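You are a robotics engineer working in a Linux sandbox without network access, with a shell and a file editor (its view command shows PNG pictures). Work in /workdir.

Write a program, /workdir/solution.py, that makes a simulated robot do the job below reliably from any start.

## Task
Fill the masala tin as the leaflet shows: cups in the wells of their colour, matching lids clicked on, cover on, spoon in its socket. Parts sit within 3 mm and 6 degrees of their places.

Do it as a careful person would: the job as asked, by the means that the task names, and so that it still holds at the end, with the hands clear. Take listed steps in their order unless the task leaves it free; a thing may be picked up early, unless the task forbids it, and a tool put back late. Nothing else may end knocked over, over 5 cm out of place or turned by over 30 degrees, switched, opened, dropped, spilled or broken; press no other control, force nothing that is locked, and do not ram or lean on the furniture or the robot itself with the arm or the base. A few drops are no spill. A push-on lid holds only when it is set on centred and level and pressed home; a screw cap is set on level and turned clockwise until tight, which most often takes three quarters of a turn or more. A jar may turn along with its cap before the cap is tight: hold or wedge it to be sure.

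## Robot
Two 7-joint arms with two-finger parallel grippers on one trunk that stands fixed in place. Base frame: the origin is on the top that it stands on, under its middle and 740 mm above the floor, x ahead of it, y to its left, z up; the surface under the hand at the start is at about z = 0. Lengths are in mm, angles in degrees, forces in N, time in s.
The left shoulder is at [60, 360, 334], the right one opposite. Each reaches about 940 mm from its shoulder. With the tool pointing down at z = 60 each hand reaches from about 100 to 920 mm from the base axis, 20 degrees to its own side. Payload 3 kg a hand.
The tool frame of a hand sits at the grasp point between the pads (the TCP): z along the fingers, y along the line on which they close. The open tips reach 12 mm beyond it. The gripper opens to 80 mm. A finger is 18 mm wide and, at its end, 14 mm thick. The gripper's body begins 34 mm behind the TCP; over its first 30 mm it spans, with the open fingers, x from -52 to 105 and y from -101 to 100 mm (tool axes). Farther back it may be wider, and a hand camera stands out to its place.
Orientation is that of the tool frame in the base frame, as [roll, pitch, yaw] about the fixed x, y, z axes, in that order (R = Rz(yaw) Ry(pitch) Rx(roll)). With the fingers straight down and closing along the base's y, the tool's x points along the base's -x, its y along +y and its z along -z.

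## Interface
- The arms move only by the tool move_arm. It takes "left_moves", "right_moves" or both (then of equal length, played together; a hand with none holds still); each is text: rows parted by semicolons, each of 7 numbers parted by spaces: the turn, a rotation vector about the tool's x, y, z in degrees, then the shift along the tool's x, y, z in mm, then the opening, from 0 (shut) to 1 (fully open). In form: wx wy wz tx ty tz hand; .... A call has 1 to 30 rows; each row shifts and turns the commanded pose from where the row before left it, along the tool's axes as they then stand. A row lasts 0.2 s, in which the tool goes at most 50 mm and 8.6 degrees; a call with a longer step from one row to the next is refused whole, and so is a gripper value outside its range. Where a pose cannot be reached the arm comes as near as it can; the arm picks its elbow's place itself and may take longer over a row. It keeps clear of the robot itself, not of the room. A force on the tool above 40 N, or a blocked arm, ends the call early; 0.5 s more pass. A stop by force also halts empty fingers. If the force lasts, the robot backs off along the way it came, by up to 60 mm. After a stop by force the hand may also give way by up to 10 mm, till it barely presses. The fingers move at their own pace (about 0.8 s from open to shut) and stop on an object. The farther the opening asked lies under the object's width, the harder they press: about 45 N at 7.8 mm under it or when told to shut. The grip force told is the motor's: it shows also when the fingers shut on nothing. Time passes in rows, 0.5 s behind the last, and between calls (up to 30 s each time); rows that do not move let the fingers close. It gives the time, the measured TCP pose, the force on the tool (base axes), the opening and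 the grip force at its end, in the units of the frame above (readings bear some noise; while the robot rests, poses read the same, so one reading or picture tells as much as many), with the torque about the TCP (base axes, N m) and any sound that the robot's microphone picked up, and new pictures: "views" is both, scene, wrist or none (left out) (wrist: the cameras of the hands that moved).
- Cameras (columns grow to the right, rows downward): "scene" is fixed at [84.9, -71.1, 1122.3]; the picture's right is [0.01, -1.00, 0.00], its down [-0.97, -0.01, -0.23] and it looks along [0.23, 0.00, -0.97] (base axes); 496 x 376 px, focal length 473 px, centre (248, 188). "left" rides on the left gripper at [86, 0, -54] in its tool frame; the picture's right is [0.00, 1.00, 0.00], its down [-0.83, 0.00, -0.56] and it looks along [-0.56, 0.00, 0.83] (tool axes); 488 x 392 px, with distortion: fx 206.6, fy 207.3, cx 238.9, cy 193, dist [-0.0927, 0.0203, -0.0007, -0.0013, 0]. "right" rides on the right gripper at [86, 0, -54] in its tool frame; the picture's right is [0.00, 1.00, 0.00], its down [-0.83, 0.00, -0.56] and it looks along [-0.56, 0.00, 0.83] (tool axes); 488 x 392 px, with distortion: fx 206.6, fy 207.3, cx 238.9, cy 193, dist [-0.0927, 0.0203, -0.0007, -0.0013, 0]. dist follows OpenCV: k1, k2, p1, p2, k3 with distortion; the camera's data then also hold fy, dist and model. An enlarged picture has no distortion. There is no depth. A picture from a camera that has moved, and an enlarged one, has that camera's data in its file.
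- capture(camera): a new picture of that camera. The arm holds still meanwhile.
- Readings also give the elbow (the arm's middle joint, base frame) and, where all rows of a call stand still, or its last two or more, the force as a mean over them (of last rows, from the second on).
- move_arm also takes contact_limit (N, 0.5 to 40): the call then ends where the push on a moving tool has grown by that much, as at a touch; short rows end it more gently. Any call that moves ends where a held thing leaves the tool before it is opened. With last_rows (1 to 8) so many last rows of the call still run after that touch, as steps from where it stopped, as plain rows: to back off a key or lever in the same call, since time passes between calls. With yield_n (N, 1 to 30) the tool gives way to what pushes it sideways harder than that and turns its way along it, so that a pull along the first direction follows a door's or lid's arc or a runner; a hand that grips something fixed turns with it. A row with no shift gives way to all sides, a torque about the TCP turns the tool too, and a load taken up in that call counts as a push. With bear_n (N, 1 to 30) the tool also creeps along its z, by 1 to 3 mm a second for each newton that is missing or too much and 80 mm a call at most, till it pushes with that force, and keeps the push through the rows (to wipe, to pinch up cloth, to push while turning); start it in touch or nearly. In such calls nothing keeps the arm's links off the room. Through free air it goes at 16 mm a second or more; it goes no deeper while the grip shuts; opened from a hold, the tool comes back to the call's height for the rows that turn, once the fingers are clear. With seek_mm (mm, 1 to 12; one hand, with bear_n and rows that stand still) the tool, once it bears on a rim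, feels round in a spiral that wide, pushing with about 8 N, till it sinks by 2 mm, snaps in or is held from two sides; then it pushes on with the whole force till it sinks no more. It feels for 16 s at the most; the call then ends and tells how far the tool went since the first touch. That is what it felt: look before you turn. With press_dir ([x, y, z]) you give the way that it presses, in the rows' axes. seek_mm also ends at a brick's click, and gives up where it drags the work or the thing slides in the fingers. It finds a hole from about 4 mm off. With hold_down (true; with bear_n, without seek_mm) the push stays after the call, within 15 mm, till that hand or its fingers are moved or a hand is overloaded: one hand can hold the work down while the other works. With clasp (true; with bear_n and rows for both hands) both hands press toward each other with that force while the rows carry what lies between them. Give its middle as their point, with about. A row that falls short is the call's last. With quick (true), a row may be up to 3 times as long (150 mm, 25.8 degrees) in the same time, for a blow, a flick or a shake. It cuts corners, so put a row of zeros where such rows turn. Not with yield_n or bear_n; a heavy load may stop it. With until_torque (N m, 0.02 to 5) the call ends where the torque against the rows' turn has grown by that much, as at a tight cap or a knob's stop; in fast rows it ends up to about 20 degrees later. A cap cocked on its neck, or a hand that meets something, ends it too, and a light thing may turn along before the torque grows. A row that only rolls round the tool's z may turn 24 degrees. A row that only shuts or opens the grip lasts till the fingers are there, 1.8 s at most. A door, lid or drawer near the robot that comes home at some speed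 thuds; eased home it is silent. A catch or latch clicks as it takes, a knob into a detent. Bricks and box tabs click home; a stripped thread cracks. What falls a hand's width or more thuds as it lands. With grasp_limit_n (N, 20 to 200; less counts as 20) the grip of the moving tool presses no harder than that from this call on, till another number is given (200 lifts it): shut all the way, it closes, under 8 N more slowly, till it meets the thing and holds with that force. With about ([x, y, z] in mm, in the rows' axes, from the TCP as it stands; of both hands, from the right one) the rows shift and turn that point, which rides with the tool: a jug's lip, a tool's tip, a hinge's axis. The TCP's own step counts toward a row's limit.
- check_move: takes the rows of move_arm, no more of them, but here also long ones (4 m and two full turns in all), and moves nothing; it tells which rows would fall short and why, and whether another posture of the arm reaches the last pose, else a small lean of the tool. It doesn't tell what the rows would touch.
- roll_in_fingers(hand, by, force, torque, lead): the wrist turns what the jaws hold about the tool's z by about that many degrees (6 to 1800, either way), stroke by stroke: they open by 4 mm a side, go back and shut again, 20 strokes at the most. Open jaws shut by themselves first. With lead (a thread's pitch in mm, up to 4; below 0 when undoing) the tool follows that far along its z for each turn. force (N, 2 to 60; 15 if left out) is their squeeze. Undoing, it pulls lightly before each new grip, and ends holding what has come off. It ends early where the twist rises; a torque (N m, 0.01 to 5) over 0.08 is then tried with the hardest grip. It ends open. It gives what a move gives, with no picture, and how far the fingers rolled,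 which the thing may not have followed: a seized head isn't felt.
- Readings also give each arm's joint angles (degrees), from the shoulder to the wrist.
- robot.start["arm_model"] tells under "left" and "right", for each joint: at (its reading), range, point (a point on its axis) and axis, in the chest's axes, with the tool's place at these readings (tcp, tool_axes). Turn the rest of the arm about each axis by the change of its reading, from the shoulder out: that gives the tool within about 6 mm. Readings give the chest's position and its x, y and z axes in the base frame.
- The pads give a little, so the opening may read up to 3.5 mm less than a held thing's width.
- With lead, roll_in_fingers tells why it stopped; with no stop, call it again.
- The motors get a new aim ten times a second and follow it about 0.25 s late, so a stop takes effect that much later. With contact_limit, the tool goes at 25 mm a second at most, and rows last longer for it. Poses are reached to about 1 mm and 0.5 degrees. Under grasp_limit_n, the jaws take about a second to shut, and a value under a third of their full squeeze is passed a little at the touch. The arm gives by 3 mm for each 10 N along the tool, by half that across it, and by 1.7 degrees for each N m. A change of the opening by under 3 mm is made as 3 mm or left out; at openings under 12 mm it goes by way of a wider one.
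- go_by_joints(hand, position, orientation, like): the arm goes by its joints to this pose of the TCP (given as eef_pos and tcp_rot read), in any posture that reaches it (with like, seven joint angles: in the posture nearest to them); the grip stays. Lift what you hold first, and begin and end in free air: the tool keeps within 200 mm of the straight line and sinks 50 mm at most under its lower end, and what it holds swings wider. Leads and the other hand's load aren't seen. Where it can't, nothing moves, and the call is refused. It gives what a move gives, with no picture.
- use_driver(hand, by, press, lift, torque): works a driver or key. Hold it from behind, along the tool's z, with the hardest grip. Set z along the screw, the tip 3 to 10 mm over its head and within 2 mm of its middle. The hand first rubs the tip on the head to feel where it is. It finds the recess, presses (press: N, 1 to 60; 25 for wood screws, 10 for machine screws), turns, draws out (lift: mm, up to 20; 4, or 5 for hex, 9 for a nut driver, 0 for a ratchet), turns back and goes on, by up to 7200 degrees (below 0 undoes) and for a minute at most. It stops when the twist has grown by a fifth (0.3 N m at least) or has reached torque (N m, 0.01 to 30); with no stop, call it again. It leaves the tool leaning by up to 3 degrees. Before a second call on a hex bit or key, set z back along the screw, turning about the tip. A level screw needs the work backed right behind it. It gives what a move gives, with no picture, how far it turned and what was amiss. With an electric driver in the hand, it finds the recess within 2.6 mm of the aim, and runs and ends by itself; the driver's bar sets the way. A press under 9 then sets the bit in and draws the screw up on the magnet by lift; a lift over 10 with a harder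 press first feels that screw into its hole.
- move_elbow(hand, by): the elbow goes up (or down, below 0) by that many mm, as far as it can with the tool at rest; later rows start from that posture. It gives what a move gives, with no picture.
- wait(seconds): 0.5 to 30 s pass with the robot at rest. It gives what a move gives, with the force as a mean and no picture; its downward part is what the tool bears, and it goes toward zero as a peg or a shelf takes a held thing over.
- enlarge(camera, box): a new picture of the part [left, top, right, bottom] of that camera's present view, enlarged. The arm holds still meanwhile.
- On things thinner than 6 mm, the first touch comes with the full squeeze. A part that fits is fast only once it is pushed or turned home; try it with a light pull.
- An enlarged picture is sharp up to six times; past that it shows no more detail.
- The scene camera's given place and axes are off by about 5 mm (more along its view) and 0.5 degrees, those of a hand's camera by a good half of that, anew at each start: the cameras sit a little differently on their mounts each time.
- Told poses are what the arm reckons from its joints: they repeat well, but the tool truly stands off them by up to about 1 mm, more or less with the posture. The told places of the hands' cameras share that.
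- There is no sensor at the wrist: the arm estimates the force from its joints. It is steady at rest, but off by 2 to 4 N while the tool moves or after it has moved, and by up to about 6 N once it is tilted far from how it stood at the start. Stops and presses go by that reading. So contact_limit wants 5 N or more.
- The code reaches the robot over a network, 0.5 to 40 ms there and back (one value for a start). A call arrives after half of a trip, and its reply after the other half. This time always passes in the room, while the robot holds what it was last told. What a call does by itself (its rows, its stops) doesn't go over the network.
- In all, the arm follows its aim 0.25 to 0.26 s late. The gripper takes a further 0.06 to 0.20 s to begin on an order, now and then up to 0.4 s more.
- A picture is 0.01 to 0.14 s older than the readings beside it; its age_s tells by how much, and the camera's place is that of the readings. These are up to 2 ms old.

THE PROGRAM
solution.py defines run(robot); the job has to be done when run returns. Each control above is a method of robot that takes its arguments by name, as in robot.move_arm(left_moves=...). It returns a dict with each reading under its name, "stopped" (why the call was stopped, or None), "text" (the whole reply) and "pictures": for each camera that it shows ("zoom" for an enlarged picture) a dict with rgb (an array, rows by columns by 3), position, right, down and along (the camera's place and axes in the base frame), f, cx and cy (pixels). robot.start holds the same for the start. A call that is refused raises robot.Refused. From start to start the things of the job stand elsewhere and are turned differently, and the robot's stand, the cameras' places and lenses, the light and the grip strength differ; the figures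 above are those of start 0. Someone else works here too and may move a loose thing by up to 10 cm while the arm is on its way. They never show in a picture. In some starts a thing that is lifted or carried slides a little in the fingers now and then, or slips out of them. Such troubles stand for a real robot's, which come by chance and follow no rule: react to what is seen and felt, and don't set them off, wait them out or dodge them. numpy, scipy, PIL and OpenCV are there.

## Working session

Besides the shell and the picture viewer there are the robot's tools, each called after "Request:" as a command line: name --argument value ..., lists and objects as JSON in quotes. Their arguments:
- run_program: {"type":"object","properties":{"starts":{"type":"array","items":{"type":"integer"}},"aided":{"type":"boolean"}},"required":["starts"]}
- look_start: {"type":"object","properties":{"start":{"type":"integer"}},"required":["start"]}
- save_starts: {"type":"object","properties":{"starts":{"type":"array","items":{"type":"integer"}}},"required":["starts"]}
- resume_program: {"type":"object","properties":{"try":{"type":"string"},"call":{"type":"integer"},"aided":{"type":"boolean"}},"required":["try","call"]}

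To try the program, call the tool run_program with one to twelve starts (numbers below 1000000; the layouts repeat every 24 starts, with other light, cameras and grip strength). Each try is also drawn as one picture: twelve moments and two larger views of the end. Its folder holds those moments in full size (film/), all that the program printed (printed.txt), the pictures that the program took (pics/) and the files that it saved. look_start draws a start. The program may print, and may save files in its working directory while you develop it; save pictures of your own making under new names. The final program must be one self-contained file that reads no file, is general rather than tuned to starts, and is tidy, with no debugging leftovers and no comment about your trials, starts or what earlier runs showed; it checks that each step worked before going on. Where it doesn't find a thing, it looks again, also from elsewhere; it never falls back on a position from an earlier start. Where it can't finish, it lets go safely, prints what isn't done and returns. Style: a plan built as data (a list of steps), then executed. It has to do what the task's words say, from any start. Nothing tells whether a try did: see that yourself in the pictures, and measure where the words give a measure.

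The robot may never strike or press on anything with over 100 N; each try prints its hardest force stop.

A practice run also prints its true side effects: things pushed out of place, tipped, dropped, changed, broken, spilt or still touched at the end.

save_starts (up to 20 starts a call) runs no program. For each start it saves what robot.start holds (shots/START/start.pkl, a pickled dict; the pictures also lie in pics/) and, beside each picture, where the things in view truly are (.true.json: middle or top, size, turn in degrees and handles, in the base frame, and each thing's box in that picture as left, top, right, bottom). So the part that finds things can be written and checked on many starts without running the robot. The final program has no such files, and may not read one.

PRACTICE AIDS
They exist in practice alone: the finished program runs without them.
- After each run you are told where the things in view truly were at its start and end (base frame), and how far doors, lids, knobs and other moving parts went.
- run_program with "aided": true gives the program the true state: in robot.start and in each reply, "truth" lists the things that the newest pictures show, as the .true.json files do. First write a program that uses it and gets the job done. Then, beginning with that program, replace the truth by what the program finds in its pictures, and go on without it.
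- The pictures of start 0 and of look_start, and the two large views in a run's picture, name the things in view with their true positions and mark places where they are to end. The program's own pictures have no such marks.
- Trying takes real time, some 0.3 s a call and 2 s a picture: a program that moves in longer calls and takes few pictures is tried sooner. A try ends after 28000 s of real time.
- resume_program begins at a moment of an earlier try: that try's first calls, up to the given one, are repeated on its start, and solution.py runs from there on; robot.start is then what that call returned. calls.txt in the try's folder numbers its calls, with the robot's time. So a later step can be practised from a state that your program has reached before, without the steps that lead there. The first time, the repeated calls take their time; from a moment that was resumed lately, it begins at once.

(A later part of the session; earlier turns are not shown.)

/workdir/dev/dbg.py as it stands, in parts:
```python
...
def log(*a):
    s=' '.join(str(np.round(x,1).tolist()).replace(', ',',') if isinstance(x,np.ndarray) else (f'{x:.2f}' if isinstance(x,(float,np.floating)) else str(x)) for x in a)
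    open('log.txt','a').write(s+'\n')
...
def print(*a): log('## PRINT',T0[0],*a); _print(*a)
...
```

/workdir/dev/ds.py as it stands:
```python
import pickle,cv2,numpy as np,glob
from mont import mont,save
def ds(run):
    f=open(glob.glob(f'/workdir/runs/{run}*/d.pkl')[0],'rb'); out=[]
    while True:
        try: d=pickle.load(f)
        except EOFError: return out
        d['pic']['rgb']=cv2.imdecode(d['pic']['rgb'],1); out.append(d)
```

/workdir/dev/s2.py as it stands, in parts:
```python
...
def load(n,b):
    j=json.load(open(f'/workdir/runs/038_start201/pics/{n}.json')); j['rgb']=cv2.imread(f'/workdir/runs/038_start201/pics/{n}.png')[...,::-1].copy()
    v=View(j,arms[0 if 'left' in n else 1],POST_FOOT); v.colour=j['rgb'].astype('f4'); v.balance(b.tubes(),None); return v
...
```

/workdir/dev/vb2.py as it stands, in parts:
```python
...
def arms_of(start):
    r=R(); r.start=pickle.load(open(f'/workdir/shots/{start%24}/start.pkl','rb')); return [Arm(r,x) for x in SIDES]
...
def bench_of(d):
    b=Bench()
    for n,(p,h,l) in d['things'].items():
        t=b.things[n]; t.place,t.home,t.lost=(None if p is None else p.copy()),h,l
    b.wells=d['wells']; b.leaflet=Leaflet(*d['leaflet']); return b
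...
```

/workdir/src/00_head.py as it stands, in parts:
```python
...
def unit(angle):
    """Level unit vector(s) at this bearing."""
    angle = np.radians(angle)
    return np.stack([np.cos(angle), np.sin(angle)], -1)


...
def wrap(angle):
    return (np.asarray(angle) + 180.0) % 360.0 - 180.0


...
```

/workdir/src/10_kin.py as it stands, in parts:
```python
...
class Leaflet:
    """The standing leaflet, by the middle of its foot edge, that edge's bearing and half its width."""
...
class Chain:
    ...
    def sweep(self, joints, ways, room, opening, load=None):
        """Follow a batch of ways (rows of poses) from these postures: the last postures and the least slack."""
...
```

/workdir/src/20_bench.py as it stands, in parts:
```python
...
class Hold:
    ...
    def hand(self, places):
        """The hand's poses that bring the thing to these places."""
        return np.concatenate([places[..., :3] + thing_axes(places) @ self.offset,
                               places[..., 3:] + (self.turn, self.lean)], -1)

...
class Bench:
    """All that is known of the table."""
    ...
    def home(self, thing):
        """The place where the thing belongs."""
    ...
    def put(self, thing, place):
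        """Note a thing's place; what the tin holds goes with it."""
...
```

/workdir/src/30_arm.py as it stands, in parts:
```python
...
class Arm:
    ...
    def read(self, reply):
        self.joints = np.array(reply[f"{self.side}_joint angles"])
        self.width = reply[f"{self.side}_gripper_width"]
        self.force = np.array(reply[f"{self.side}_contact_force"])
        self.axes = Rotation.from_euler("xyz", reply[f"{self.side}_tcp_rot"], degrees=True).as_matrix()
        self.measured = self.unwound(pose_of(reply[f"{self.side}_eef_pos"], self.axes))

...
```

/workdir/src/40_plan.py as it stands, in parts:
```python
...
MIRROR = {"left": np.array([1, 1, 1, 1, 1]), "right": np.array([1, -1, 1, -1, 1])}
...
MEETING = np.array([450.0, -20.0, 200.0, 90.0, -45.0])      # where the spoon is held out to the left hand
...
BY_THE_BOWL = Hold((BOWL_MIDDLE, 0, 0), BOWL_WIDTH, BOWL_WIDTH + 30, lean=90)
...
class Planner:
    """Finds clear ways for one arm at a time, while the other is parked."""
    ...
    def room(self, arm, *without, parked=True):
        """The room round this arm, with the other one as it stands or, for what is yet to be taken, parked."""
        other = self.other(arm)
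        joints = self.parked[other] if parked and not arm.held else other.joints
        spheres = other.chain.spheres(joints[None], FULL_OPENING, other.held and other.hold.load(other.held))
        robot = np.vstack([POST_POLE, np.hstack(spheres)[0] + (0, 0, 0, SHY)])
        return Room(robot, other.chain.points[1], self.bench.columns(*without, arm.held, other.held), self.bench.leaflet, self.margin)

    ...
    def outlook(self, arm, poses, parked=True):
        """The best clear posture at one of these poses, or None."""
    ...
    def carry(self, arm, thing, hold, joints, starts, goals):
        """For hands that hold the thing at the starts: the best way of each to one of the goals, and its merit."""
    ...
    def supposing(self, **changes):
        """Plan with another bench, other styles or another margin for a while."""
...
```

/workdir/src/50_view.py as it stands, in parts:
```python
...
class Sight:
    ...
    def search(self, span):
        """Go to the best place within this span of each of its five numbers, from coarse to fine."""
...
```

Request:
run_program --starts '[201,198,203,195]' --aided true

```text
start 201: the program ran to its end; ended at 995 s after 638 calls; force stops 1, the hardest at 44 N; side effects: none; picture: runs/041_start201/film.png
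truly, at the start (base frame, mm): masala tin base middle [355.0, -235.0, 18.0], turned -90.0 degrees; masala cup middle [518.0, 1.0, 21.0], turned -86.0 degrees; turmeric cup middle [165.0, -161.0, 21.0], turned -84.0 degrees; chilli cup middle [439.0, 146.0, 21.0], turned 135.0 degrees; fennel cup middle [409.0, -28.0, 21.0], turned -62.0 degrees; mustard cup middle [105.0, 216.0, 21.0], turned -101.0 degrees; cumin cup middle [603.0, 149.0, 21.0], turned 177.0 degrees; coriander cup middle [299.0, 246.0, 21.0], turned -87.0 degrees; masala tin cover middle [478.0, -559.0, 43.0], turned 169.0 degrees; spice spoon middle [510.0, -247.0, 6.0], turned -163.0 degrees; masala lid middle [242.0, -529.0, 12.0], turned 97.0 degrees; turmeric lid middle [482.0, 235.0, 12.0], turned -117.0 degrees; chilli lid middle [260.0, 119.0, 12.0], turned 136.0 degrees; fennel lid middle [229.0, -421.0, 12.0], turned -73.0 degrees; mustard lid middle [286.0, -16.0, 12.0], turned -31.0 degrees; cumin lid middle [87.0, -171.0, 12.0], turned -113.0 degrees
truly, at the end (base frame, mm): masala tin base middle [356.0, -233.0, 18.0], turned -91.0 degrees; masala cup middle [355.0, -219.0, 25.0], turned -83.0 degrees; turmeric cup middle [424.0, -219.0, 25.0], turned -131.0 degrees; chilli cup middle [390.0, -278.0, 25.0], turned 164.0 degrees; fennel cup middle [320.0, -278.0, 25.0], turned -76.0 degrees; mustard cup middle [287.0, -217.0, 25.0], turned -19.0 degrees; cumin cup middle [322.0, -157.0, 25.0], turned -172.0 degrees; coriander cup middle [391.0, -159.0, 25.0], turned 172.0 degrees; masala tin cover middle [357.0, -220.0, 59.0], turned 153.0 degrees; spice spoon middle [354.0, -351.0, 57.0], turned -89.0 degrees; masala lid middle [355.0, -219.0, 52.0], turned -134.0 degrees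; turmeric lid middle [424.0, -219.0, 52.0], turned -120.0 degrees; chilli lid middle [390.0, -278.0, 52.0], turned 17.0 degrees; fennel lid middle [320.0, -278.0, 52.0], turned -101.0 degrees; mustard lid middle [287.0, -217.0, 52.0], turned -26.0 degrees; cumin lid middle [322.0, -157.0, 52.0], turned -117.0 degrees
coriander cup into its well: the coriander cup slipped
chilli lid onto its cup: flipped
turmeric lid onto its cup: flipped
masala lid onto its cup: flipped
The masala tin is filled and closed.

start 198: the program ran to its end; ended at 967 s after 625 calls; force stops 0; side effects: none; picture: runs/041_start198/film.png
truly, at the start (base frame, mm): masala tin base middle [363.0, -78.0, 18.0], turned -87.0 degrees; masala cup middle [160.0, 102.0, 21.0], turned 137.0 degrees; turmeric cup middle [413.0, 309.0, 21.0], turned 88.0 degrees; chilli cup middle [481.0, 156.0, 21.0], turned 11.0 degrees; fennel cup middle [173.0, -63.0, 21.0], turned 33.0 degrees; mustard cup middle [600.0, 175.0, 21.0], turned -115.0 degrees; cumin cup middle [396.0, 125.0, 21.0], turned -8.0 degrees; coriander cup middle [374.0, 234.0, 21.0], turned -85.0 degrees; masala tin cover middle [443.0, -353.0, 43.0], turned -96.0 degrees; spice spoon middle [540.0, -138.0, 6.0], turned 180.0 degrees; masala lid middle [200.0, -284.0, 12.0], turned -37.0 degrees; turmeric lid middle [344.0, 387.0, 12.0], turned 9.0 degrees; chilli lid middle [168.0, 244.0, 12.0], turned -89.0 degrees; fennel lid middle [205.0, -407.0, 12.0], turned -51.0 degrees; mustard lid middle [541.0, 52.0, 12.0], turned 91.0 degrees; cumin lid middle [148.0, -151.0, 12.0], turned 91.0 degrees
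truly, at the end (base frame, mm): masala tin base middle [364.0, -78.0, 18.0], turned -87.0 degrees; masala cup middle [363.0, -62.0, 25.0], turned 140.0 degrees; turmeric cup middle [432.0, -60.0, 25.0], turned 166.0 degrees; chilli cup middle [400.0, -121.0, 25.0], turned 14.0 degrees; fennel cup middle [332.0, -125.0, 25.0], turned 58.0 degrees; mustard cup middle [295.0, -67.0, 25.0], turned -53.0 degrees; cumin cup middle [326.0, -7.0, 25.0], turned 25.0 degrees; coriander cup middle [394.0, -2.0, 25.0], turned -112.0 degrees; masala tin cover middle [364.0, -64.0, 59.0], turned -93.0 degrees; spice spoon middle [370.0, -195.0, 57.0], turned -88.0 degrees; masala lid middle [363.0, -62.0, 52.0], turned -80.0 degrees; turmeric lid middle [432.0, -60.0, 52.0], turned -112.0 degrees; chilli lid middle [400.0, -121.0, 52.0], turned -52.0 degrees; fennel lid middle [332.0, -125.0, 52.0], turned -64.0 degrees; mustard lid middle [295.0, -67.0, 52.0], turned 94.0 degrees; cumin lid middle [326.0, -7.0, 52.0], turned 93.0 degrees
fennel cup into its well: the fennel cup isn't where it was
chilli lid onto its cup: flipped
turmeric lid onto its cup: flipped
masala lid onto its cup: flipped
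spoon into its socket: no way on with the spoon
The masala tin is filled and closed.

start 203: the program ran to its end; ended at 1065 s after 644 calls; force stops 0; side effects: none; picture: runs/041_start203/film.png
truly, at the start (base frame, mm): masala tin base middle [350.0, 95.0, 18.0], turned -90.0 degrees; masala cup middle [278.0, 292.0, 21.0], turned 15.0 degrees; turmeric cup middle [177.0, -3.0, 21.0], turned 161.0 degrees; fennel cup middle [359.0, 365.0, 21.0], turned 57.0 degrees; mustard cup middle [501.0, 361.0, 21.0], turned 157.0 degrees; cumin cup middle [443.0, 449.0, 21.0], turned 60.0 degrees; coriander cup middle [394.0, 270.0, 21.0], turned -168.0 degrees; masala tin cover middle [492.0, -282.0, 43.0], turned 76.0 degrees; spice spoon middle [506.0, 133.0, 6.0], turned -164.0 degrees; masala lid middle [555.0, -1.0, 12.0], turned 134.0 degrees; turmeric lid middle [541.0, 471.0, 12.0], turned -113.0 degrees; chilli lid middle [419.0, 576.0, 12.0], turned -79.0 degrees; fennel lid middle [270.0, -177.0, 12.0], turned -172.0 degrees; mustard lid middle [568.0, 276.0, 12.0], turned -72.0 degrees; cumin lid middle [142.0, -101.0, 12.0], turned 67.0 degrees; coriander lid middle [243.0, 458.0, 12.0], turned 155.0 degrees
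truly, at the end (base frame, mm): masala tin base middle [350.0, 95.0, 18.0], turned -90.0 degrees; masala cup middle [350.0, 109.0, 25.0], turned 14.0 degrees; turmeric cup middle [418.0, 109.0, 25.0], turned -122.0 degrees; chilli cup middle [385.0, 50.0, 25.0], turned -75.0 degrees; fennel cup middle [315.0, 51.0, 25.0], turned 12.0 degrees; mustard cup middle [281.0, 111.0, 25.0], turned -158.0 degrees; cumin cup middle [315.0, 170.0, 25.0], turned 135.0 degrees; coriander cup middle [384.0, 169.0, 25.0], turned 146.0 degrees; masala tin cover middle [351.0, 110.0, 59.0], turned 75.0 degrees; spice spoon middle [350.0, -22.0, 57.0], turned -90.0 degrees; masala lid middle [350.0, 109.0, 52.0], turned 9.0 degrees; turmeric lid middle [418.0, 109.0, 52.0], turned -7.0 degrees; chilli lid middle [385.0, 50.0, 52.0], turned -16.0 degrees; fennel lid middle [315.0, 51.0, 52.0], turned -41.0 degrees; mustard lid middle [281.0, 111.0, 52.0], turned -72.0 degrees; cumin lid middle [315.0, 170.0, 52.0], turned 67.0 degrees
fennel lid onto its cup: flipped
chilli lid onto its cup: flipped
turmeric lid onto its cup: flipped
masala lid onto its cup: flipped
The masala tin is filled and closed.

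start 195: the program ran to its end; ended at 993 s after 638 calls; force stops 2, the hardest at 63 N; side effects: none; picture: runs/041_start195/film.png
truly, at the start (base frame, mm): masala tin base middle [350.0, 95.0, 18.0], turned -90.0 degrees; masala cup middle [623.0, 402.0, 21.0], turned -160.0 degrees; turmeric cup middle [436.0, 506.0, 21.0], turned -39.0 degrees; chilli cup middle [293.0, 424.0, 21.0], turned -97.0 degrees; fennel cup middle [298.0, 350.0, 21.0], turned -95.0 degrees; mustard cup middle [198.0, 453.0, 21.0], turned 89.0 degrees; cumin cup middle [509.0, 301.0, 21.0], turned 45.0 degrees; coriander cup middle [539.0, 406.0, 21.0], turned -65.0 degrees; masala tin cover middle [475.0, -179.0, 43.0], turned 5.0 degrees; spice spoon middle [510.0, 118.0, 6.0], turned -156.0 degrees; masala lid middle [119.0, 106.0, 12.0], turned 167.0 degrees; turmeric lid middle [398.0, 334.0, 12.0], turned -29.0 degrees; chilli lid middle [169.0, 255.0, 12.0], turned -132.0 degrees; fennel lid middle [197.0, -236.0, 12.0], turned 151.0 degrees; mustard lid middle [351.0, 496.0, 12.0], turned 83.0 degrees; cumin lid middle [221.0, -134.0, 12.0], turned 65.0 degrees
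truly, at the end (base frame, mm): masala tin base middle [350.0, 95.0, 18.0], turned -90.0 degrees; masala cup middle [351.0, 110.0, 25.0], turned -160.0 degrees; turmeric cup middle [419.0, 109.0, 25.0], turned 5.0 degrees; chilli cup middle [384.0, 50.0, 25.0], turned -126.0 degrees; fennel cup middle [316.0, 51.0, 25.0], turned -95.0 degrees; mustard cup middle [281.0, 110.0, 25.0], turned 135.0 degrees; cumin cup middle [316.0, 170.0, 25.0], turned 45.0 degrees; coriander cup middle [384.0, 170.0, 25.0], turned -121.0 degrees; masala tin cover middle [351.0, 110.0, 59.0], turned 5.0 degrees; spice spoon middle [351.0, -22.0, 57.0], turned -90.0 degrees; masala lid middle [351.0, 110.0, 52.0], turned 24.0 degrees; turmeric lid middle [419.0, 109.0, 52.0], turned 105.0 degrees; chilli lid middle [384.0, 50.0, 52.0], turned -96.0 degrees; fennel lid middle [316.0, 51.0, 52.0], turned -73.0 degrees; mustard lid middle [281.0, 110.0, 52.0], turned 68.0 degrees; cumin lid middle [316.0, 170.0, 52.0], turned 65.0 degrees
fennel lid onto its cup: flipped
chilli lid onto its cup: flipped
turmeric lid onto its cup: flipped
masala lid onto its cup: flipped
The masala tin is filled and closed.
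```

```bash
cd /workdir && for s in 201 198 203 195; do echo "== $s"; grep -E '^## |^#  take.*lid' runs/041_start$s/log.txt | cut -c1-200 | grep -vE 'lean 0.00 turn' | head -40; done
```

```text
== 201
## PRINT 231.90 coriander cup into its well: the coriander cup slipped
## fallen coriander cup True 3 16s [289.2,258.3,-0.0,0.0,0.0] true ([290.0, 259.0, 21.0], [0.0, 42.0], 0, True)
#  take fennel lid right [227.2,-422.0,0.0,0.0,0.0] lean 45 turn 0.00 h 345.00 merit 31.06 to [414.2,-16.2,26.2,315.0,45.0]
#  take chilli lid left [259.3,117.0,0.0,0.0,0.0] lean -30 turn 0.00 h 150.00 merit 45.29 to [375.3,-14.4,52.7,390.0,74.0]
## FLIP chilli lid [352.6,-27.5] by mustard lid
## PRINT 469.40 chilli lid onto its cup: flipped
## fallen chilli lid True 4 21s [316.9,-52.9,0.0,0.0,0.0] true ([318.0, -53.0, 14.0], [-1.0, 29.0], 5, True)
#  take turmeric lid right [481.7,234.5,0.0,0.0,0.0] lean -30 turn 0.00 h 60.00 merit 50.33 to [206.1,-504.4,52.7,30.0,74.0]
## FLIP turmeric lid [183.4,-517.5] by masala lid
## PRINT 553.10 turmeric lid onto its cup: flipped
#  take turmeric lid right [156.6,-530.8,0.0,0.0,0.0] lean 45 turn 0.00 h 300.00 merit 37.50 to [206.0,-702.0,26.2,360.0,45.0]
#  take masala lid right [242.7,-529.4,0.0,0.0,0.0] lean -30 turn 0.00 h 135.00 merit 41.69 to [444.9,-741.7,52.7,-90.0,74.0]
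## FLIP masala lid [444.9,-715.5] by cover
## PRINT 665.20 masala lid onto its cup: flipped
## fallen masala lid True 4 21s [438.1,-690.9,-0.5,151.2,1.2] true ([439.0, -691.0, 12.0], [0.0, 24.0], 0, True)
#  take masala lid right [438.1,-690.9,-0.5,151.2,1.2] lean 15 turn 0.00 h 256.19 merit 51.65 to [560.0,-705.0,24.8,270.0,15.0]
#  take cumin lid left [85.2,-171.1,0.0,0.0,0.0] lean 15 turn 0.00 h 135.00 merit 43.74 to [407.9,-9.9,24.8,135.0,15.0]
## PRINT 994.60 The masala tin is filled and closed.
== 198
##  confirm fennel cup False 0.02 0.47 by [2.9,5.6,0.0,0.0] err [ 74.  -41.9   0. ] tilt 0
## PRINT 155.00 fennel cup into its well: the fennel cup isn't where it was
## fallen fennel cup True 4 40s [97.1,-19.2,-0.0,0.0,0.0] true ([99.0, -20.0, 21.0], [0.0, 42.0], 0, True)
#  take fennel lid right [204.0,-408.6,0.0,0.0,0.0] lean 45 turn 0.00 h 330.00 merit 19.84 to [444.2,-570.2,26.2,315.0,45.0]
#  take chilli lid right [167.4,245.1,0.0,0.0,0.0] lean -30 turn 0.00 h 105.00 merit 52.19 to [537.1,228.2,52.7,180.0,74.0]
## FLIP chilli lid [563.2,228.2] by spoon
## PRINT 467.60 chilli lid onto its cup: flipped
## fallen chilli lid True 4 22s [598.2,219.8,-0.0,0.0,0.0] true ([598.0, 219.0, 12.0], [0.0, 24.0], 0, True)
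#  take turmeric lid left [342.8,388.7,0.0,0.0,0.0] lean -30 turn 0.00 h 195.00 merit 38.82 to [569.8,144.4,52.7,390.0,74.0]
## FLIP turmeric lid [547.1,131.3] by mustard lid
## PRINT 563.50 turmeric lid onto its cup: flipped
## fallen turmeric lid True 4 20s [520.6,105.6,0.0,0.0,0.0] true ([521.0, 105.0, 12.0], [0.0, 24.0], 0, True)
#  take masala lid left [199.7,-284.0,0.0,0.0,0.0] lean -30 turn 0.00 h 210.00 merit 49.81 to [570.0,103.2,52.7,180.0,74.0]
## FLIP masala lid [596.1,103.2] by mustard lid
## PRINT 643.20 masala lid onto its cup: flipped
## fallen masala lid True 4 17s [630.0,102.8,-0.0,0.0,0.0] true ([630.0, 102.0, 12.0], [0.0, 24.0], 0, True)
## PRINT 859.40 spoon into its socket: no way on with the spoon
## PRINT 967.50 The masala tin is filled and closed.
== 203
## SLID in hand False [0.84, 0.39, 0.8] [-0.1,1.1,-4.6,0.0,0.2] err [-0.1  0.7  1.4] tilt 0
#  take fennel lid right [269.5,-177.9,0.0,0.0,0.0] lean -30 turn 0.00 h 180.00 merit 40.02 to [475.2,283.4,52.7,180.0,74.0]
## FLIP fennel lid [501.4,283.4] by mustard lid
## PRINT 396.80 fennel lid onto its cup: flipped
## fallen fennel lid True 4 16s [450.1,283.6,22.4,0.3,143.9] true ([458.0, 283.0, 13.0], [-11.0, 38.0], 144, True)
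## fallen fennel lid True 4 19s [450.5,283.6,22.8,0.5,144.2] true ([458.0, 283.0, 13.0], [-11.0, 38.0], 144, True)
#  take fennel lid left [450.5,283.6,22.8,0.5,144.2] lean 129.18 turn 0.00 h 180.53 merit 48.37 to [438.0,392.0,39.5,315.0,63.2]
## fallen fennel lid True 4 19s [457.3,376.1,-0.0,0.0,0.0] true ([458.0, 375.0, 12.0], [0.0, 24.0], 0, True)
#  take chilli lid left [419.3,577.0,0.0,0.0,0.0] lean -30 turn 0.00 h 345.00 merit 50.69 to [607.1,275.2,52.7,480.0,74.0]
## FLIP chilli lid [620.2,252.6] by mustard lid
## PRINT 584.80 chilli lid onto its cup: flipped
## fallen chilli lid True 4 20s [599.3,206.3,-0.0,0.0,0.0] true ([600.0, 207.0, 12.0], [0.0, 24.0], 0, True)
#  take turmeric lid left [541.8,471.9,0.0,0.0,0.0] lean -30 turn 0.00 h 315.00 merit 50.69 to [499.1,184.0,52.7,450.0,74.0]
## FLIP turmeric lid [499.1,157.8] by tin
## PRINT 672.00 turmeric lid onto its cup: flipped
## fallen turmeric lid True 4 24s [496.3,112.6,-0.0,0.0,0.0] true ([497.0, 113.0, 12.0], [0.0, 24.0], 0, True)
#  take masala lid right [555.4,-1.6,0.0,0.0,0.0] lean -30 turn 0.00 h 30.00 merit 51.81 to [318.3,398.3,52.7,-60.0,74.0]
## FLIP masala lid [305.2,421.0] by coriander lid
## PRINT 762.30 masala lid onto its cup: flipped
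## fallen masala lid True 2 13s [301.2,473.6,-0.0,0.0,0.0] true ([301.0, 472.0, 12.0], [0.0, 24.0], 0, True)
#  take masala lid left [301.2,473.6,-0.0,0.0,0.0] lean 30 turn 0.00 h 0.00 merit 45.00 to [416.0,390.0,25.5,0.0,30.0]
#  take coriander lid left [243.2,459.1,0.0,0.0,0.0] lean 30 turn 0.00 h 15.00 merit 22.22 to [356.0,540.0,25.5,0.0,30.0]
## PRINT 1064.90 The masala tin is filled and closed.
== 195
#  take fennel lid left [195.2,-236.5,0.0,0.0,0.0] lean -30 turn 0.00 h 210.00 merit 46.56 to [357.1,365.0,52.7,390.0,74.0]
## FLIP fennel lid [334.4,351.9] by turmeric lid
## PRINT 390.40 fennel lid onto its cup: flipped
## fallen fennel lid True 3 14s [278.8,334.7,-0.0,0.0,0.0] true ([280.0, 335.0, 12.0], [0.0, 24.0], 0, True)
#  take fennel lid right [278.8,334.7,-0.0,0.0,0.0] lean 15 turn 0.00 h 330.00 merit 42.88 to [202.1,-30.1,24.8,315.0,15.0]
#  take chilli lid right [167.1,254.4,0.0,0.0,0.0] lean -30 turn 0.00 h 105.00 merit 46.04 to [432.1,-344.0,52.7,-60.0,74.0]
## FLIP chilli lid [419.0,-321.3] by cover
## PRINT 497.20 chilli lid onto its cup: flipped
## fallen chilli lid True 4 21s [397.3,-322.1,0.0,0.0,0.0] true ([398.0, -322.0, 12.0], [0.0, 24.0], 0, True)
#  take turmeric lid left [396.5,332.9,0.0,0.0,0.0] lean -30 turn 0.00 h 270.00 merit 28.33 to [267.3,232.2,52.7,390.0,74.0]
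## FLIP turmeric lid [244.6,219.1] by tin
## PRINT 591.60 turmeric lid onto its cup: flipped
## fallen turmeric lid True 4 23s [211.2,197.4,-0.0,0.0,0.0] true ([212.0, 198.0, 12.0], [0.0, 24.0], 0, True)
#  take masala lid left [118.6,104.7,0.0,0.0,0.0] lean -30 turn 0.00 h 150.00 merit 42.46 to [453.8,473.9,52.7,360.0,74.0]
## FLIP masala lid [427.6,473.9] by mustard lid
## PRINT 696.80 masala lid onto its cup: flipped
## fallen masala lid True 4 15s [403.9,475.6,-0.0,0.0,0.0] true ([404.0, 476.0, 12.0], [0.0, 24.0], 0, True)
#  take coriander lid left [266.1,527.5,0.0,0.0,0.0] lean 30 turn 0.00 h 15.00 merit 44.62 to [416.0,392.0,25.5,0.0,30.0]
#  take mustard lid left [347.0,495.9,0.0,0.0,0.0] lean 15 turn 0.00 h 15.00 merit 50.62 to [443.0,422.0,24.8,0.0,15.0]
## PRINT 992.50 The masala tin is filled and closed.
```

```bash
cd /workdir && grep -n -B14 -A30 'no way on with the spoon' runs/041_start198/log.txt | cut -c1-190 | grep -v ' pic '; echo; grep -n -B6 -A5 -iE 'stop.*force|force.*stop|over.*40' runs/041_start195/log.txt | cut -c1-330 | grep -v ' pic ' | head -50
```

```text
699-      l move 841.70 [450.2,25.3,205.3,1349.7,-44.9] F [-0.5,2.1,-0.2] w 10.60  
702-      r move 842.90 [340.1,-500.0,600.1,335.1,0.0] F [0.7,-4.1,-1.0] w 53.10  
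703-      r go_b 845.30 [449.3,-69.8,288.1,269.5,45.3] F [1.1,0.3,-0.2] w 53.10  
706-    in hand False [0.64, 0.55, 0.65] [-0.2,0.8,0.1,0.0,-0.3] err [-0.2 -0.4  0.3] tilt 45.0 yaw -90.0
707-      r move 849.70 [448.8,-14.4,234.9,269.5,44.9] F [-0.2,-1.3,-0.3] w 53.10 {'contact_limit': 8.0} 
708-      r move 851.00 [449.7,-15.0,234.7,269.6,44.5] F [1.1,-0.1,1.2] w 21.40  
709-      l move 852.10 [450.1,25.3,205.2,1349.8,-44.9] F [-0.5,1.7,-0.2] w 46.60  
710-      l move 854.10 [449.8,117.7,297.4,1349.8,-44.9] F [-1.0,1.7,-0.8] w 46.60  
711-      l move 857.60 [450.2,180.1,300.6,1410.2,0.2] F [-0.1,0.3,-0.6] w 46.60  
712-      l go_b 859.40 [339.5,500.3,600.2,1465.2,-0.1] F [-0.2,0.0,-0.3] w 46.60  
713:## PRINT 859.40 spoon into its socket: no way on with the spoon
714-      r move 864.70 [402.9,189.4,106.6,315.3,41.8] F [0.2,-0.9,-1.0] w 21.40  
715-      r move 868.20 [402.8,189.2,32.1,315.1,41.9] F [-0.2,1.2,-0.3] w 21.40 {'contact_limit': 8.0} 
716-      r move 869.90 [402.2,189.2,15.5,315.1,41.9] F [-0.5,-0.4,0.0] w 21.40 {'contact_limit': 6} 
717-      r move 871.30 [403.0,189.2,15.3,315.1,41.8] F [0.5,0.5,0.0] w 30.40  
718-      r move 872.90 [402.5,189.8,103.3,315.1,41.8] F [-2.0,-1.3,-1.3] w 30.40  
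719-      r go_b 874.90 [565.9,-228.0,444.0,337.1,14.0] F [1.4,-0.7,-0.2] w 30.40  
720-      r go_b 876.60 [339.2,-499.6,600.5,334.9,-0.3] F [1.4,-2.1,-0.1] w 30.40  
721-      l move 877.70 [340.2,499.6,600.1,1465.1,0.0] F [-0.5,0.2,0.0] w 80.00  
722-      l go_b 880.00 [410.1,129.5,339.7,1439.9,0.2] F [0.1,-0.5,-0.4] w 80.00  
724-      l go_b 881.60 [410.4,129.8,339.8,1439.7,34.0] F [1.1,-2.5,0.0] w 80.00  
726-      l go_b 883.70 [409.4,480.2,340.3,1440.0,33.9] F [0.2,-2.6,-1.3] w 80.00  
728-      l go_b 885.40 [339.7,499.9,600.1,1465.1,0.0] F [-1.0,0.1,-1.2] w 80.00  
729-      r move 886.80 [340.1,-499.7,600.2,335.0,-0.1] F [0.5,-3.5,0.4] w 79.80  
730-      r go_b 889.10 [410.0,-129.3,339.6,360.1,0.1] F [0.9,-2.5,-1.1] w 79.80  
732-      r go_b 890.70 [410.1,-130.3,340.2,360.2,33.9] F [0.7,-2.6,-0.1] w 79.80  
734-      r go_b 892.80 [410.0,-480.0,340.7,359.8,33.7] F [0.8,0.7,-1.0] w 79.80  
736-#  find None 4s ['spoon:[367. 229.   6.] [0.5 3.  0. ] tilt 90.0 yaw 115.0']
737-#  take spoon right [366.9,229.1,6.0,313.5,0.0] lean 0.00 turn 0.00 h 313.48 merit 50.59 to [450.0,-25.7,205.7,450.0,-45.0]
738-      r move 898.00 [410.2,-480.2,340.0,359.9,34.2] F [0.4,-2.0,-0.9] w 45.90  
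739-      r go_b 901.60 [366.6,229.4,104.3,313.6,-0.2] F [2.0,-3.2,-0.3] w 45.90  
742-    confirm spoon True 0.76 0.17 by [-0.4,-3.2,0.0,1.9] err [0.4 0.1 0. ] tilt 90.0 yaw 115.0
743-      r move 902.80 [366.5,225.9,104.0,313.6,0.3] F [0.8,-2.0,-0.5] w 45.90  

56-      l move 99.40 [507.4,127.3,14.0,237.8,-0.1] F [0.0,1.0,1.9] w 10.50  
57-      l move 100.30 [507.4,127.3,14.0,237.8,-0.1] F [0.1,1.0,1.9] w 20.60  
58-      l move 101.20 [507.4,127.3,13.9,237.8,-0.1] F [0.0,1.0,1.9] w 10.50  
59-      l move 103.00 [507.2,127.4,77.8,237.8,0.0] F [-0.4,1.4,1.2] w 10.50  
60-      l move 104.70 [530.3,30.2,77.5,269.5,-0.2] F [-0.8,1.9,0.2] w 10.50  
61-      l move 107.50 [530.8,31.0,26.0,269.6,-0.1] F [-1.5,1.2,1.0] w 10.50 {'contact_limit': 8.0} 
62:      l move 109.30 [531.1,30.5,13.5,269.6,-0.1] F [-0.4,1.6,0.8] w 10.50 {'contact_limit': 6} ["stopped in row 6 (left hand): the force on the tool changed by as much as was asked; the commanded pose now lies on the row's line, as far along as the tool got"]
63-      l move 110.20 [531.1,30.6,13.4,270.1,-0.1] F [-0.4,1.8,0.7] w 20.60  
64-      l move 111.70 [530.3,31.2,104.8,270.1,0.0] F [-0.6,0.3,-0.3] w 20.60  
65-# STEP masala cup into its well 111.70
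66-#  take masala cup left [622.5,403.0,0.0,0.0,0.0] lean 0.00 turn 0.00 h 315.00 merit 50.00 to [349.4,109.6,36.0,315.0,0.0]
67-      l move 113.30 [530.1,30.7,104.8,270.1,0.0] F [-0.4,0.2,-0.1] w 59.50  
--
85-    in hand False [0.86, 0.69, 0.68] [-0.7,0.5,1.1,0.0,0.3] err [-1.9 -0.7  1.5] tilt 0
86-    confirm tin True 0.84 0.00 by [-0.8,-0.6,0.0,0.1] err [-1.4 -0.5  0. ] tilt 0
87-      l move 130.60 [349.7,107.5,96.7,315.1,0.3] F [-0.4,0.4,0.4] w 49.00  
88-      l move 133.10 [350.3,107.6,47.3,315.1,0.3] F [1.4,0.9,-0.6] w 49.00 {'contact_limit': 8.0} 
89-      l move 133.80 [350.2,108.3,49.1,315.1,-0.2] F [0.9,1.2,-1.2] w 49.00  
90:      l move 135.80 [349.4,108.2,35.8,315.1,-0.1] F [0.6,1.5,-0.2] w 49.00 {'contact_limit': 8.0} ["stopped in row 7 (left hand): the force on the tool changed by as much as was asked; the commanded pose now lies on the row's line, as far along as the tool got"]
91-#  lower True dz 1.26 dxy [-0.3,0.1] snap False
92-      l move 136.70 [349.5,108.1,35.8,315.1,-0.2] F [0.7,1.4,0.3] w 58.00  
93-      l move 138.00 [348.6,108.6,104.2,315.1,-0.2] F [-1.0,0.7,0.0] w 58.00  
95-#   is_home masala cup True 0.88 [0.3,-0.5] err [-1.4 -1.   0. ] tilt 0
--
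112-    confirm fennel cup True 0.79 0.14 by [1.1,0.1,0.0,0.0] err [1.4 0.1 0. ] tilt 0
113-      r move 155.10 [302.1,348.8,31.7,330.2,15.3] F [0.5,-0.8,0.5] w 58.90 {'contact_limit': 8.0} 
114-      r move 156.50 [301.8,349.1,32.3,329.8,15.3] F [0.3,-0.3,0.6] w 48.80  
115-      r move 157.60 [301.1,348.6,97.7,329.9,15.3] F [0.2,0.5,-1.8] w 48.80  
116-      r move 160.30 [202.5,-27.7,99.2,359.7,15.4] F [0.4,0.2,-0.9] w 48.80  
117-      r move 163.00 [202.7,-27.9,45.3,359.7,15.4] F [-1.0,0.1,0.4] w 48.80 {'contact_limit': 8.0} 
118:      r move 164.80 [202.7,-27.3,32.0,359.7,15.4] F [0.3,0.7,-0.4] w 48.80 {'contact_limit': 6} ["stopped in row 6 (right hand): the force on the tool changed by as much as was asked; the commanded pose now lies on the row's line, as far along as the tool got"]
119-      r move 165.70 [202.6,-27.4,31.8,359.7,15.4] F [-0.3,0.7,-0.1] w 57.80  
120-      r move 167.00 [202.6,-27.5,103.5,359.7,15.4] F [-0.5,0.5,-1.1] w 57.80  
121-#  take fennel cup right [200.1,-27.3,0.0,359.9,0.0] lean 0.00 turn 0.00 h 464.87 merit 49.11 to [314.3,49.1,36.0,435.2,0.0]
122-      r move 168.10 [202.7,-27.3,103.5,359.7,15.4] F [-0.4,0.5,-1.0] w 57.80  
123-      r go_b 171.00 [200.0,-27.1,108.2,465.0,0.1] F [0.2,-0.5,-1.2] w 57.80  
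--
137-    in hand False [0.77, 0.78, 0.64] [-0.8,-0.6,0.8,0.0,0.2] err [-0.   0.1  1.1] tilt 0
138-    confirm tin True 0.76 0.00 by [1.3,0.4,0.0,-0.2] err [-0.1 -0.1  0. ] tilt 0
139-      r move 181.60 [316.7,50.5,97.2,434.5,-0.1] F [-1.1,-1.2,0.3] w 48.40  
140-      r move 184.10 [316.6,49.8,48.9,434.5,-0.1] F [0.1,0.8,0.5] w 48.40 {'contact_limit': 8.0} 
141-      r move 184.80 [315.2,50.3,48.6,435.0,-0.1] F [0.9,-0.4,-0.4] w 48.40  
142:      r move 186.80 [315.2,50.7,35.5,435.0,-0.1] F [1.6,-0.2,1.8] w 48.40 {'contact_limit': 8.0} ["stopped in row 7 (right hand): the force on the tool changed by as much as was asked; the commanded pose now lies on the row's line, as far along as the tool got"]
143-#  lower True dz 0.79 dxy [-0.9,0.4] snap False
144-      r move 188.20 [315.2,50.7,35.4,435.0,-0.1] F [1.9,-0.2,1.3] w 57.40  
145-      r move 189.50 [315.4,50.2,103.6,435.0,-0.2] F [-0.9,-0.5,-1.7] w 57.40  
147-#   is_home fennel cup True 0.68 [-0.2,1.1] err [ 0.3 -0.3  0. ] tilt 0
--
162-    confirm chilli cup True 0.91 0.05 by [0.5,-0.0,0.0,0.0] err [ 1.5 -0.9  0. ] tilt 0
163-      l move 204.90 [301.1,425.1,33.6,375.1,30.1] F [1.7,1.2,0.6] w 58.00 {'contact_limit': 8.0} 
```

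```bash
cd /workdir && grep -n -B5 -A4 -E '[0-9]+ N' runs/041_start195/log.txt | cut -c1-300 | grep -v ' pic ' | sed 's/the force on the tool changed by.*//' | head -40; sed -n 680,699p runs/041_start198/log.txt | cut -c1-160 | grep -v ' pic '
```

```text
378-      r move 437.10 [283.7,334.4,24.3,330.1,14.9] F [1.2,0.5,2.5] w 36.40 {'contact_limit': 8.0} 
379-      r move 438.00 [283.8,334.3,24.4,329.7,14.9] F [0.8,0.1,2.5] w 13.50  
380-      r move 439.30 [283.2,333.7,100.0,329.6,14.9] F [0.6,0.9,-0.5] w 13.50  
381-      r move 442.00 [201.1,-29.3,99.6,314.9,15.0] F [1.6,0.7,0.2] w 13.50  
382-      r move 445.10 [201.4,-28.8,34.5,314.8,14.9] F [0.6,0.2,0.9] w 13.50 {'contact_limit': 8.0} 
383:      r move 446.80 [201.8,-29.5,24.4,314.9,14.9] F [0.4,-0.1,-0.8] w 13.70 {'contact_limit': 6} ['stopped in row 6 (right hand): the force on the tool passed its limit at 63 N (the readings are from after the stop); the commanded pose is now the measured one']
384-      r move 447.90 [202.1,-29.3,24.4,314.8,14.9] F [0.8,0.3,1.0] w 23.60  
385-      r move 449.40 [201.4,-29.5,103.5,314.8,15.0] F [0.3,-0.8,-0.9] w 23.60  
386-#  take fennel lid right [199.6,-27.4,0.0,315.2,0.0] lean 0.00 turn 0.00 h 465.17 merit 39.99 to [315.3,49.5,64.0,464.9,0.0]
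387-      r move 450.70 [201.6,-29.3,103.7,314.8,15.0] F [0.3,-0.7,-0.9] w 35.50  
--
667-    confirm tin True 0.63 0.00 by [0.8,1.4,0.0,-0.1] err [-0.2 -0.2  0. ] tilt 0
668-      l move 824.60 [316.2,168.6,98.5,960.0,-0.8] F [0.0,0.7,-0.5] w 13.70  
669-      l move 826.10 [316.3,168.9,73.4,960.0,-0.7] F [-0.3,1.5,0.8] w 13.70 {'contact_limit': 8.0} 
670-      l move 826.90 [315.3,168.4,75.4,960.0,-0.4] F [0.5,2.0,0.2] w 13.70  
671-      l move 828.60 [316.2,169.0,65.7,960.0,-0.4] F [0.4,2.1,1.4] w 13.70 {'contact_limit': 8.0} ["stopped in row 6 (left hand): 
672:      l move 829.90 [315.6,168.8,62.5,960.0,-0.3] F [-0.7,0.9,2.3] w 13.30 {'bear_n': 28} ['heard: snap', 'stopped in row 4 (left hand): the force on the tool passed its limit at 42 N (the readings are from after the stop); the commanded pose is now the measured one']
673-#  lower True dz -1.74 dxy [-0.5,-0.1] snap True
674-      l move 831.30 [315.6,168.8,62.5,960.0,-0.3] F [0.1,2.1,0.7] w 22.30  
675-      l move 832.50 [315.5,169.0,103.9,960.0,-0.3] F [1.7,1.5,0.1] w 22.30  
      r move 819.60 [363.0,-63.2,91.7,408.0,-0.5] F [0.9,-1.0,0.3] w 38.10  
      r move 820.50 [362.9,-64.0,121.0,408.0,-0.5] F [0.8,-2.3,-1.4] w 38.10  
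#   is_home cover True 0.84 [0.8,-0.1] err [-0.7  0.7  0. ] tilt 0
# STEP spoon into its socket 820.50
#  take spoon left [562.0,275.2,6.0,180.4,0.0] lean 0.00 turn 0.00 h 180.37 merit 51.76 to [450.0,25.7,205.7,270.0,-45.0]
      r go_b 823.40 [339.0,-499.9,600.1,335.0,-0.2] F [0.5,-3.2,-0.5] w 38.10  
      l move 824.50 [340.5,499.9,600.0,1105.0,0.1] F [0.0,0.8,-1.1] w 46.40  
      l go_b 829.20 [561.8,275.5,104.1,1260.4,0.0] F [-0.3,0.4,-0.3] w 46.40  
    confirm spoon True 0.77 0.19 by [-1.0,-0.8,0.0,0.2] err [-1.5  0.3  0. ] tilt 90.0 yaw 108.0
      l move 830.40 [560.9,274.3,103.9,1260.5,-0.0] F [-0.1,0.0,0.0] w 46.40  
      l move 833.30 [561.2,274.3,44.0,1260.5,-0.0] F [-0.3,-0.7,-0.2] w 46.40 {'contact_limit': 8.0} 
    confirm spoon True 0.74 0.13 by [0.4,0.3,0.0,0.0] err [-1.1  0.6  0. ] tilt 90.0 yaw 108.0
      l move 835.20 [561.3,274.6,14.2,1260.5,-0.0] F [0.0,-1.5,0.4] w 46.40 {'contact_limit': 8.0} 
      l move 836.30 [561.2,274.6,14.3,1260.5,-0.0] F [0.0,-1.3,0.3] w 10.60  
      l move 837.40 [561.2,274.3,77.3,1260.5,-0.1] F [-0.5,-0.4,-0.3] w 10.60  
      l move 841.70 [450.2,25.3,205.3,1349.7,-44.9] F [-0.5,2.1,-0.2] w 10.60  
```

```bash
cd /workdir && grep -h 'passed its limit' runs/0[2-4][0-9]_start*/log.txt | python3 -c "
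import sys,re,collections
d=collections.defaultdict(list)
for l in sys.stdin:
    n=int(re.search(r'limit at (\d+) N',l).group(1)); k=re.search(r'\{.*?\}',l); w=float(re.search(r' w ([\d.]+)',l).group(1)); z=float(re.search(r'\[([-\d.,]+)\]',l).group(1).split(',')[2])
    d[(k.group(0) if k else '-', 'lid' if 12<w<15 else 'cup' if 46<w<51 else 'spoon' if w<12 else 'w%d'%w, 'low' if z<45 else 'high')].append(n)
for k,v in d.items(): print(k,len(v),sorted(v)[-12:])
"; grep -c . /dev/null; grep -h "'contact_limit': 6" runs/0[2-4][0-9]_start*/log.txt | wc -l; grep -l 'no way on with' runs/*/printed.txt
```

```text
0
654
runs/017_start20/printed.txt
runs/017_start7/printed.txt
runs/018_start7/printed.txt
runs/020_start27/printed.txt
runs/025_start34/printed.txt
runs/041_start198/printed.txtTraceback (most recent call last):
  File "<string>", line 5, in <module>
    n=int(re.search(r'limit at (\d+) N',l).group(1)); k=re.search(r'\{.*?\}',l); w=float(re.search(r' w ([\d.]+)',l).group(1)); z=float(re.search(r'\[([-\d.,]+)\]',l).group(1).split(',')[2])
                                                                                         ^^^^^^^^^^^^^^^^^^^^^^^^^^^^^^^^^
AttributeError: 'NoneType' object has no attribute 'group'
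```

```bash
cd /workdir && cat > dev/f6.py <<'E'
from vb2 import *
D=ds('041_start198'); arms=arms_of(198)
S=[x for x in D if x['tag'].startswith('spoon into')]
for x in S[:9]: print(x['n'],x['t'],x['side'],x['held'],np.round(x['joints'][1]))
d=[x for x in S if x['t']<849 and x['side']=='right'][-1]
b=bench_of(d); p=Planner(arms,b); t=b.things['spoon']; home=b.home(t)
for taker in arms:
    meeting=MEETING*MIRROR[taker.side]; pose=BY_THE_BOWL.hand(meeting)
    j=p.outlook(taker,pose[None]); print(taker.side,j,p.carry(taker,t,BY_THE_BOWL,j[None],pose[None],home[None])[1])
taker=arms[1]
for a,j in zip(arms,d['joints']): a.joints=np.array(j)
pose=BY_THE_BOWL.hand(t.place); pose[3]=wrap(pose[3]-270)+270
j,sl=taker.chain.sweep(taker.joints,np.array([[d['pose'],pose]]),p.room(taker,t),53); print(j,sl)
for m in (22,10,0,-10):
    with p.supposing(margin=m): print(m,p.carry(taker,t,BY_THE_BOWL,j,pose[None],home[None])[1])
E
dev/py f6.py
```

```text
141 829.2 left None [-26. -38.  -1. 114.  -0. 104.  -1.]
142 829.2 left None [-26. -38.  -1. 114.  -0. 104.  -1.]
143 833.3 left None [-26. -38.  -1. 114.  -0. 104.  -1.]
144 841.7 left spoon [-26. -38.  -1. 114.  -0. 104.  -1.]
145 841.7 left spoon [-26. -38.  -1. 114.  -0. 104.  -1.]
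146 845.3 right None [ 32. -12.  -3. 146.  66.  42.  69.]
147 845.3 right None [ 32. -12.  -3. 146.  66.  42.  69.]
148 880.0 left None [-26. -38.  -1. 114.  -0. 104.  -1.]
149 881.6 left None [-26. -38.  -1. 114.  -0. 104.  -1.]
left [ 34.1  -1.2   1.9 141.2  76.6  36.   62.2] [14.6]
right [ 34.1  -1.2   1.9 141.1  76.6  36.   62.2] [-4.4]
[[ 36.   -1.2   0.1 141.3  77.2  35.7  62. ]] [25.]
22 [-4.4]
10 [-4.4]
0 [-4.4]
-10 [-4.4]
```

```bash
cd /workdir && grep -h 'passed its limit' runs/0[2-4][0-9]_start*/log.txt | python3 -c "
import sys,re,collections
d=collections.defaultdict(list)
for l in sys.stdin:
    if ' w ' not in l: continue
    n=int(re.search(r'limit at (\d+) N',l).group(1)); k=re.search(r'\{.*?\}',l); w=float(re.search(r' w ([\d.]+)',l).group(1)); z=float(re.search(r'\[([-\d.,]+)\]',l).group(1).split(',')[2])
    d[(k.group(0) if k else '-', 'lid' if 12<w<15 else 'cup' if 46<w<51 else 'spoon' if w<12 else 'w%d'%w, 'low' if z<45 else 'high')].append(n)
for k,v in d.items(): print(k,len(v),sorted(v)[-12:])
"; grep -h "'contact_limit': 6" runs/0[2-4][0-9]_start*/log.txt | grep -E ' w 1[234]\.' | wc -l;  grep -h "'contact_limit': 6" runs/0[2-4][0-9]_start*/log.txt | grep -E ' w 4[789]\.' | wc -l; grep -h "'bear_n': 28" runs/0[2-4][0-9]_start*/log.txt | wc -l
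cat > dev/f7.py <<'E'
from vb2 import *
import json
for s in range(24):
    arms=arms_of(s); T=json.load(open(glob.glob(f'/workdir/shots/{s}/**/*scene*.true.json',recursive=True)[0])); T=T['things'] if isinstance(T,dict) else T
    t=[x for x in T if x['name']=='masala tin base'][0]
    b=Bench(); c=np.array(t['centre'][:2])-14.5*unit(t['yaw']); b.things['cover'].home=True; b.put(b.tin,np.r_[c,0,t['yaw'],0])
    logs=[f for f in sorted(glob.glob('/workdir/runs/0[2-4]*_start*/log.txt')) if int(f.split('start')[1].split('/')[0])%24==s]
    import re
    m=re.search(r'Leaflet\(foot=array\(\[(.*?),(.*?)\]\), along=(?:np.float64\()?([\d.]+)\)?, half=([\d.]+)',open(logs[-1]).read()) if logs else None
    if m: b.leaflet=Leaflet(np.array([float(m[1]),float(m[2])]),float(m[3]),float(m[4]))
    p=Planner(arms,b); sp=b.things['spoon']; home=b.home(sp); out=[]
    for taker in arms:
        meeting=MEETING*MIRROR[taker.side]; pose=BY_THE_BOWL.hand(meeting); j=p.outlook(taker,pose[None])
        out.append(p.carry(taker,sp,BY_THE_BOWL,j[None],pose[None],home[None])[1][0])
    print(s,np.round(home[[0,1,3]]),bool(m),np.round(out,1))
E
dev/py f7.py
```

```text
('-', 'lid', 'high') 7 [41, 61, 62, 65, 70, 74, 78]
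("{'bear_n': 12, 'seek_mm': 5}", 'cup', 'low') 2 [40, 40]
('-', 'cup', 'high') 5 [40, 40, 40, 40, 50]
('-', 'cup', 'low') 2 [40, 40]
("{'bear_n': 28}", 'lid', 'high') 10 [40, 40, 42, 44, 44, 44, 45, 48, 56, 62]
("{'contact_limit': 8.0}", 'w44', 'high') 1 [40]
("{'contact_limit': 8.0}", 'cup', 'low') 1 [40]
('-', 'w21', 'high') 1 [42]
('-', 'w42', 'high') 1 [61]
('-', 'w22', 'low') 1 [40]
('-', 'w59', 'high') 1 [53]
("{'contact_limit': 6}", 'lid', 'low') 1 [63]
199
150
409
0 [ 349. -232.  -89.] True [14.5 -inf]
1 [304. -54. -90.] True [14.5 -inf]
2 [ 320. -343.  -83.] True [14.7 -inf]
3 [350. -22. -90.] True [14.5 -inf]
4 [ 350. -322.  -90.] True [14.5 -inf]
5 [344. -20. -90.] True [14.5 -inf]
6 [ 369. -195.  -87.] True [14.6 -3.5]
7 [ 133. -101. -176.] True [ 5.1 -inf]
8 [ 350. -322.  -90.] True [14.5 -inf]
9 [ 355. -352.  -90.] True [13.8 -inf]
10 [ 365. -319.  -91.] True [14.1 -inf]
11 [350. -22. -90.] True [14.5 -inf]
12 [352. -76. -90.] True [14.5 -inf]
13 [ 339. -226.  -90.] True [14.5 -inf]
14 [350.  78. -90.] True [ 16. -inf]
15 [ 344. -294.  -90.] True [14.5 -inf]
16 [ 359. -264.  -90.] True [14.5 -inf]
17 [372. -33. -87.] True [14.6 -inf]
18 [ 359. -258.  -90.] True [14.5 -inf]
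19 [337. -99. -92.] True [14.4 -inf]
20 [ 366. -213.  -92.] True [14.4 -inf]
21 [ 327. -171.  -95.] True [14.4 -inf]
22 [ 341. -292.  -91.] True [14.5 -inf]
23 [ 372. -343.  -89.] True [13.8 -inf]
```

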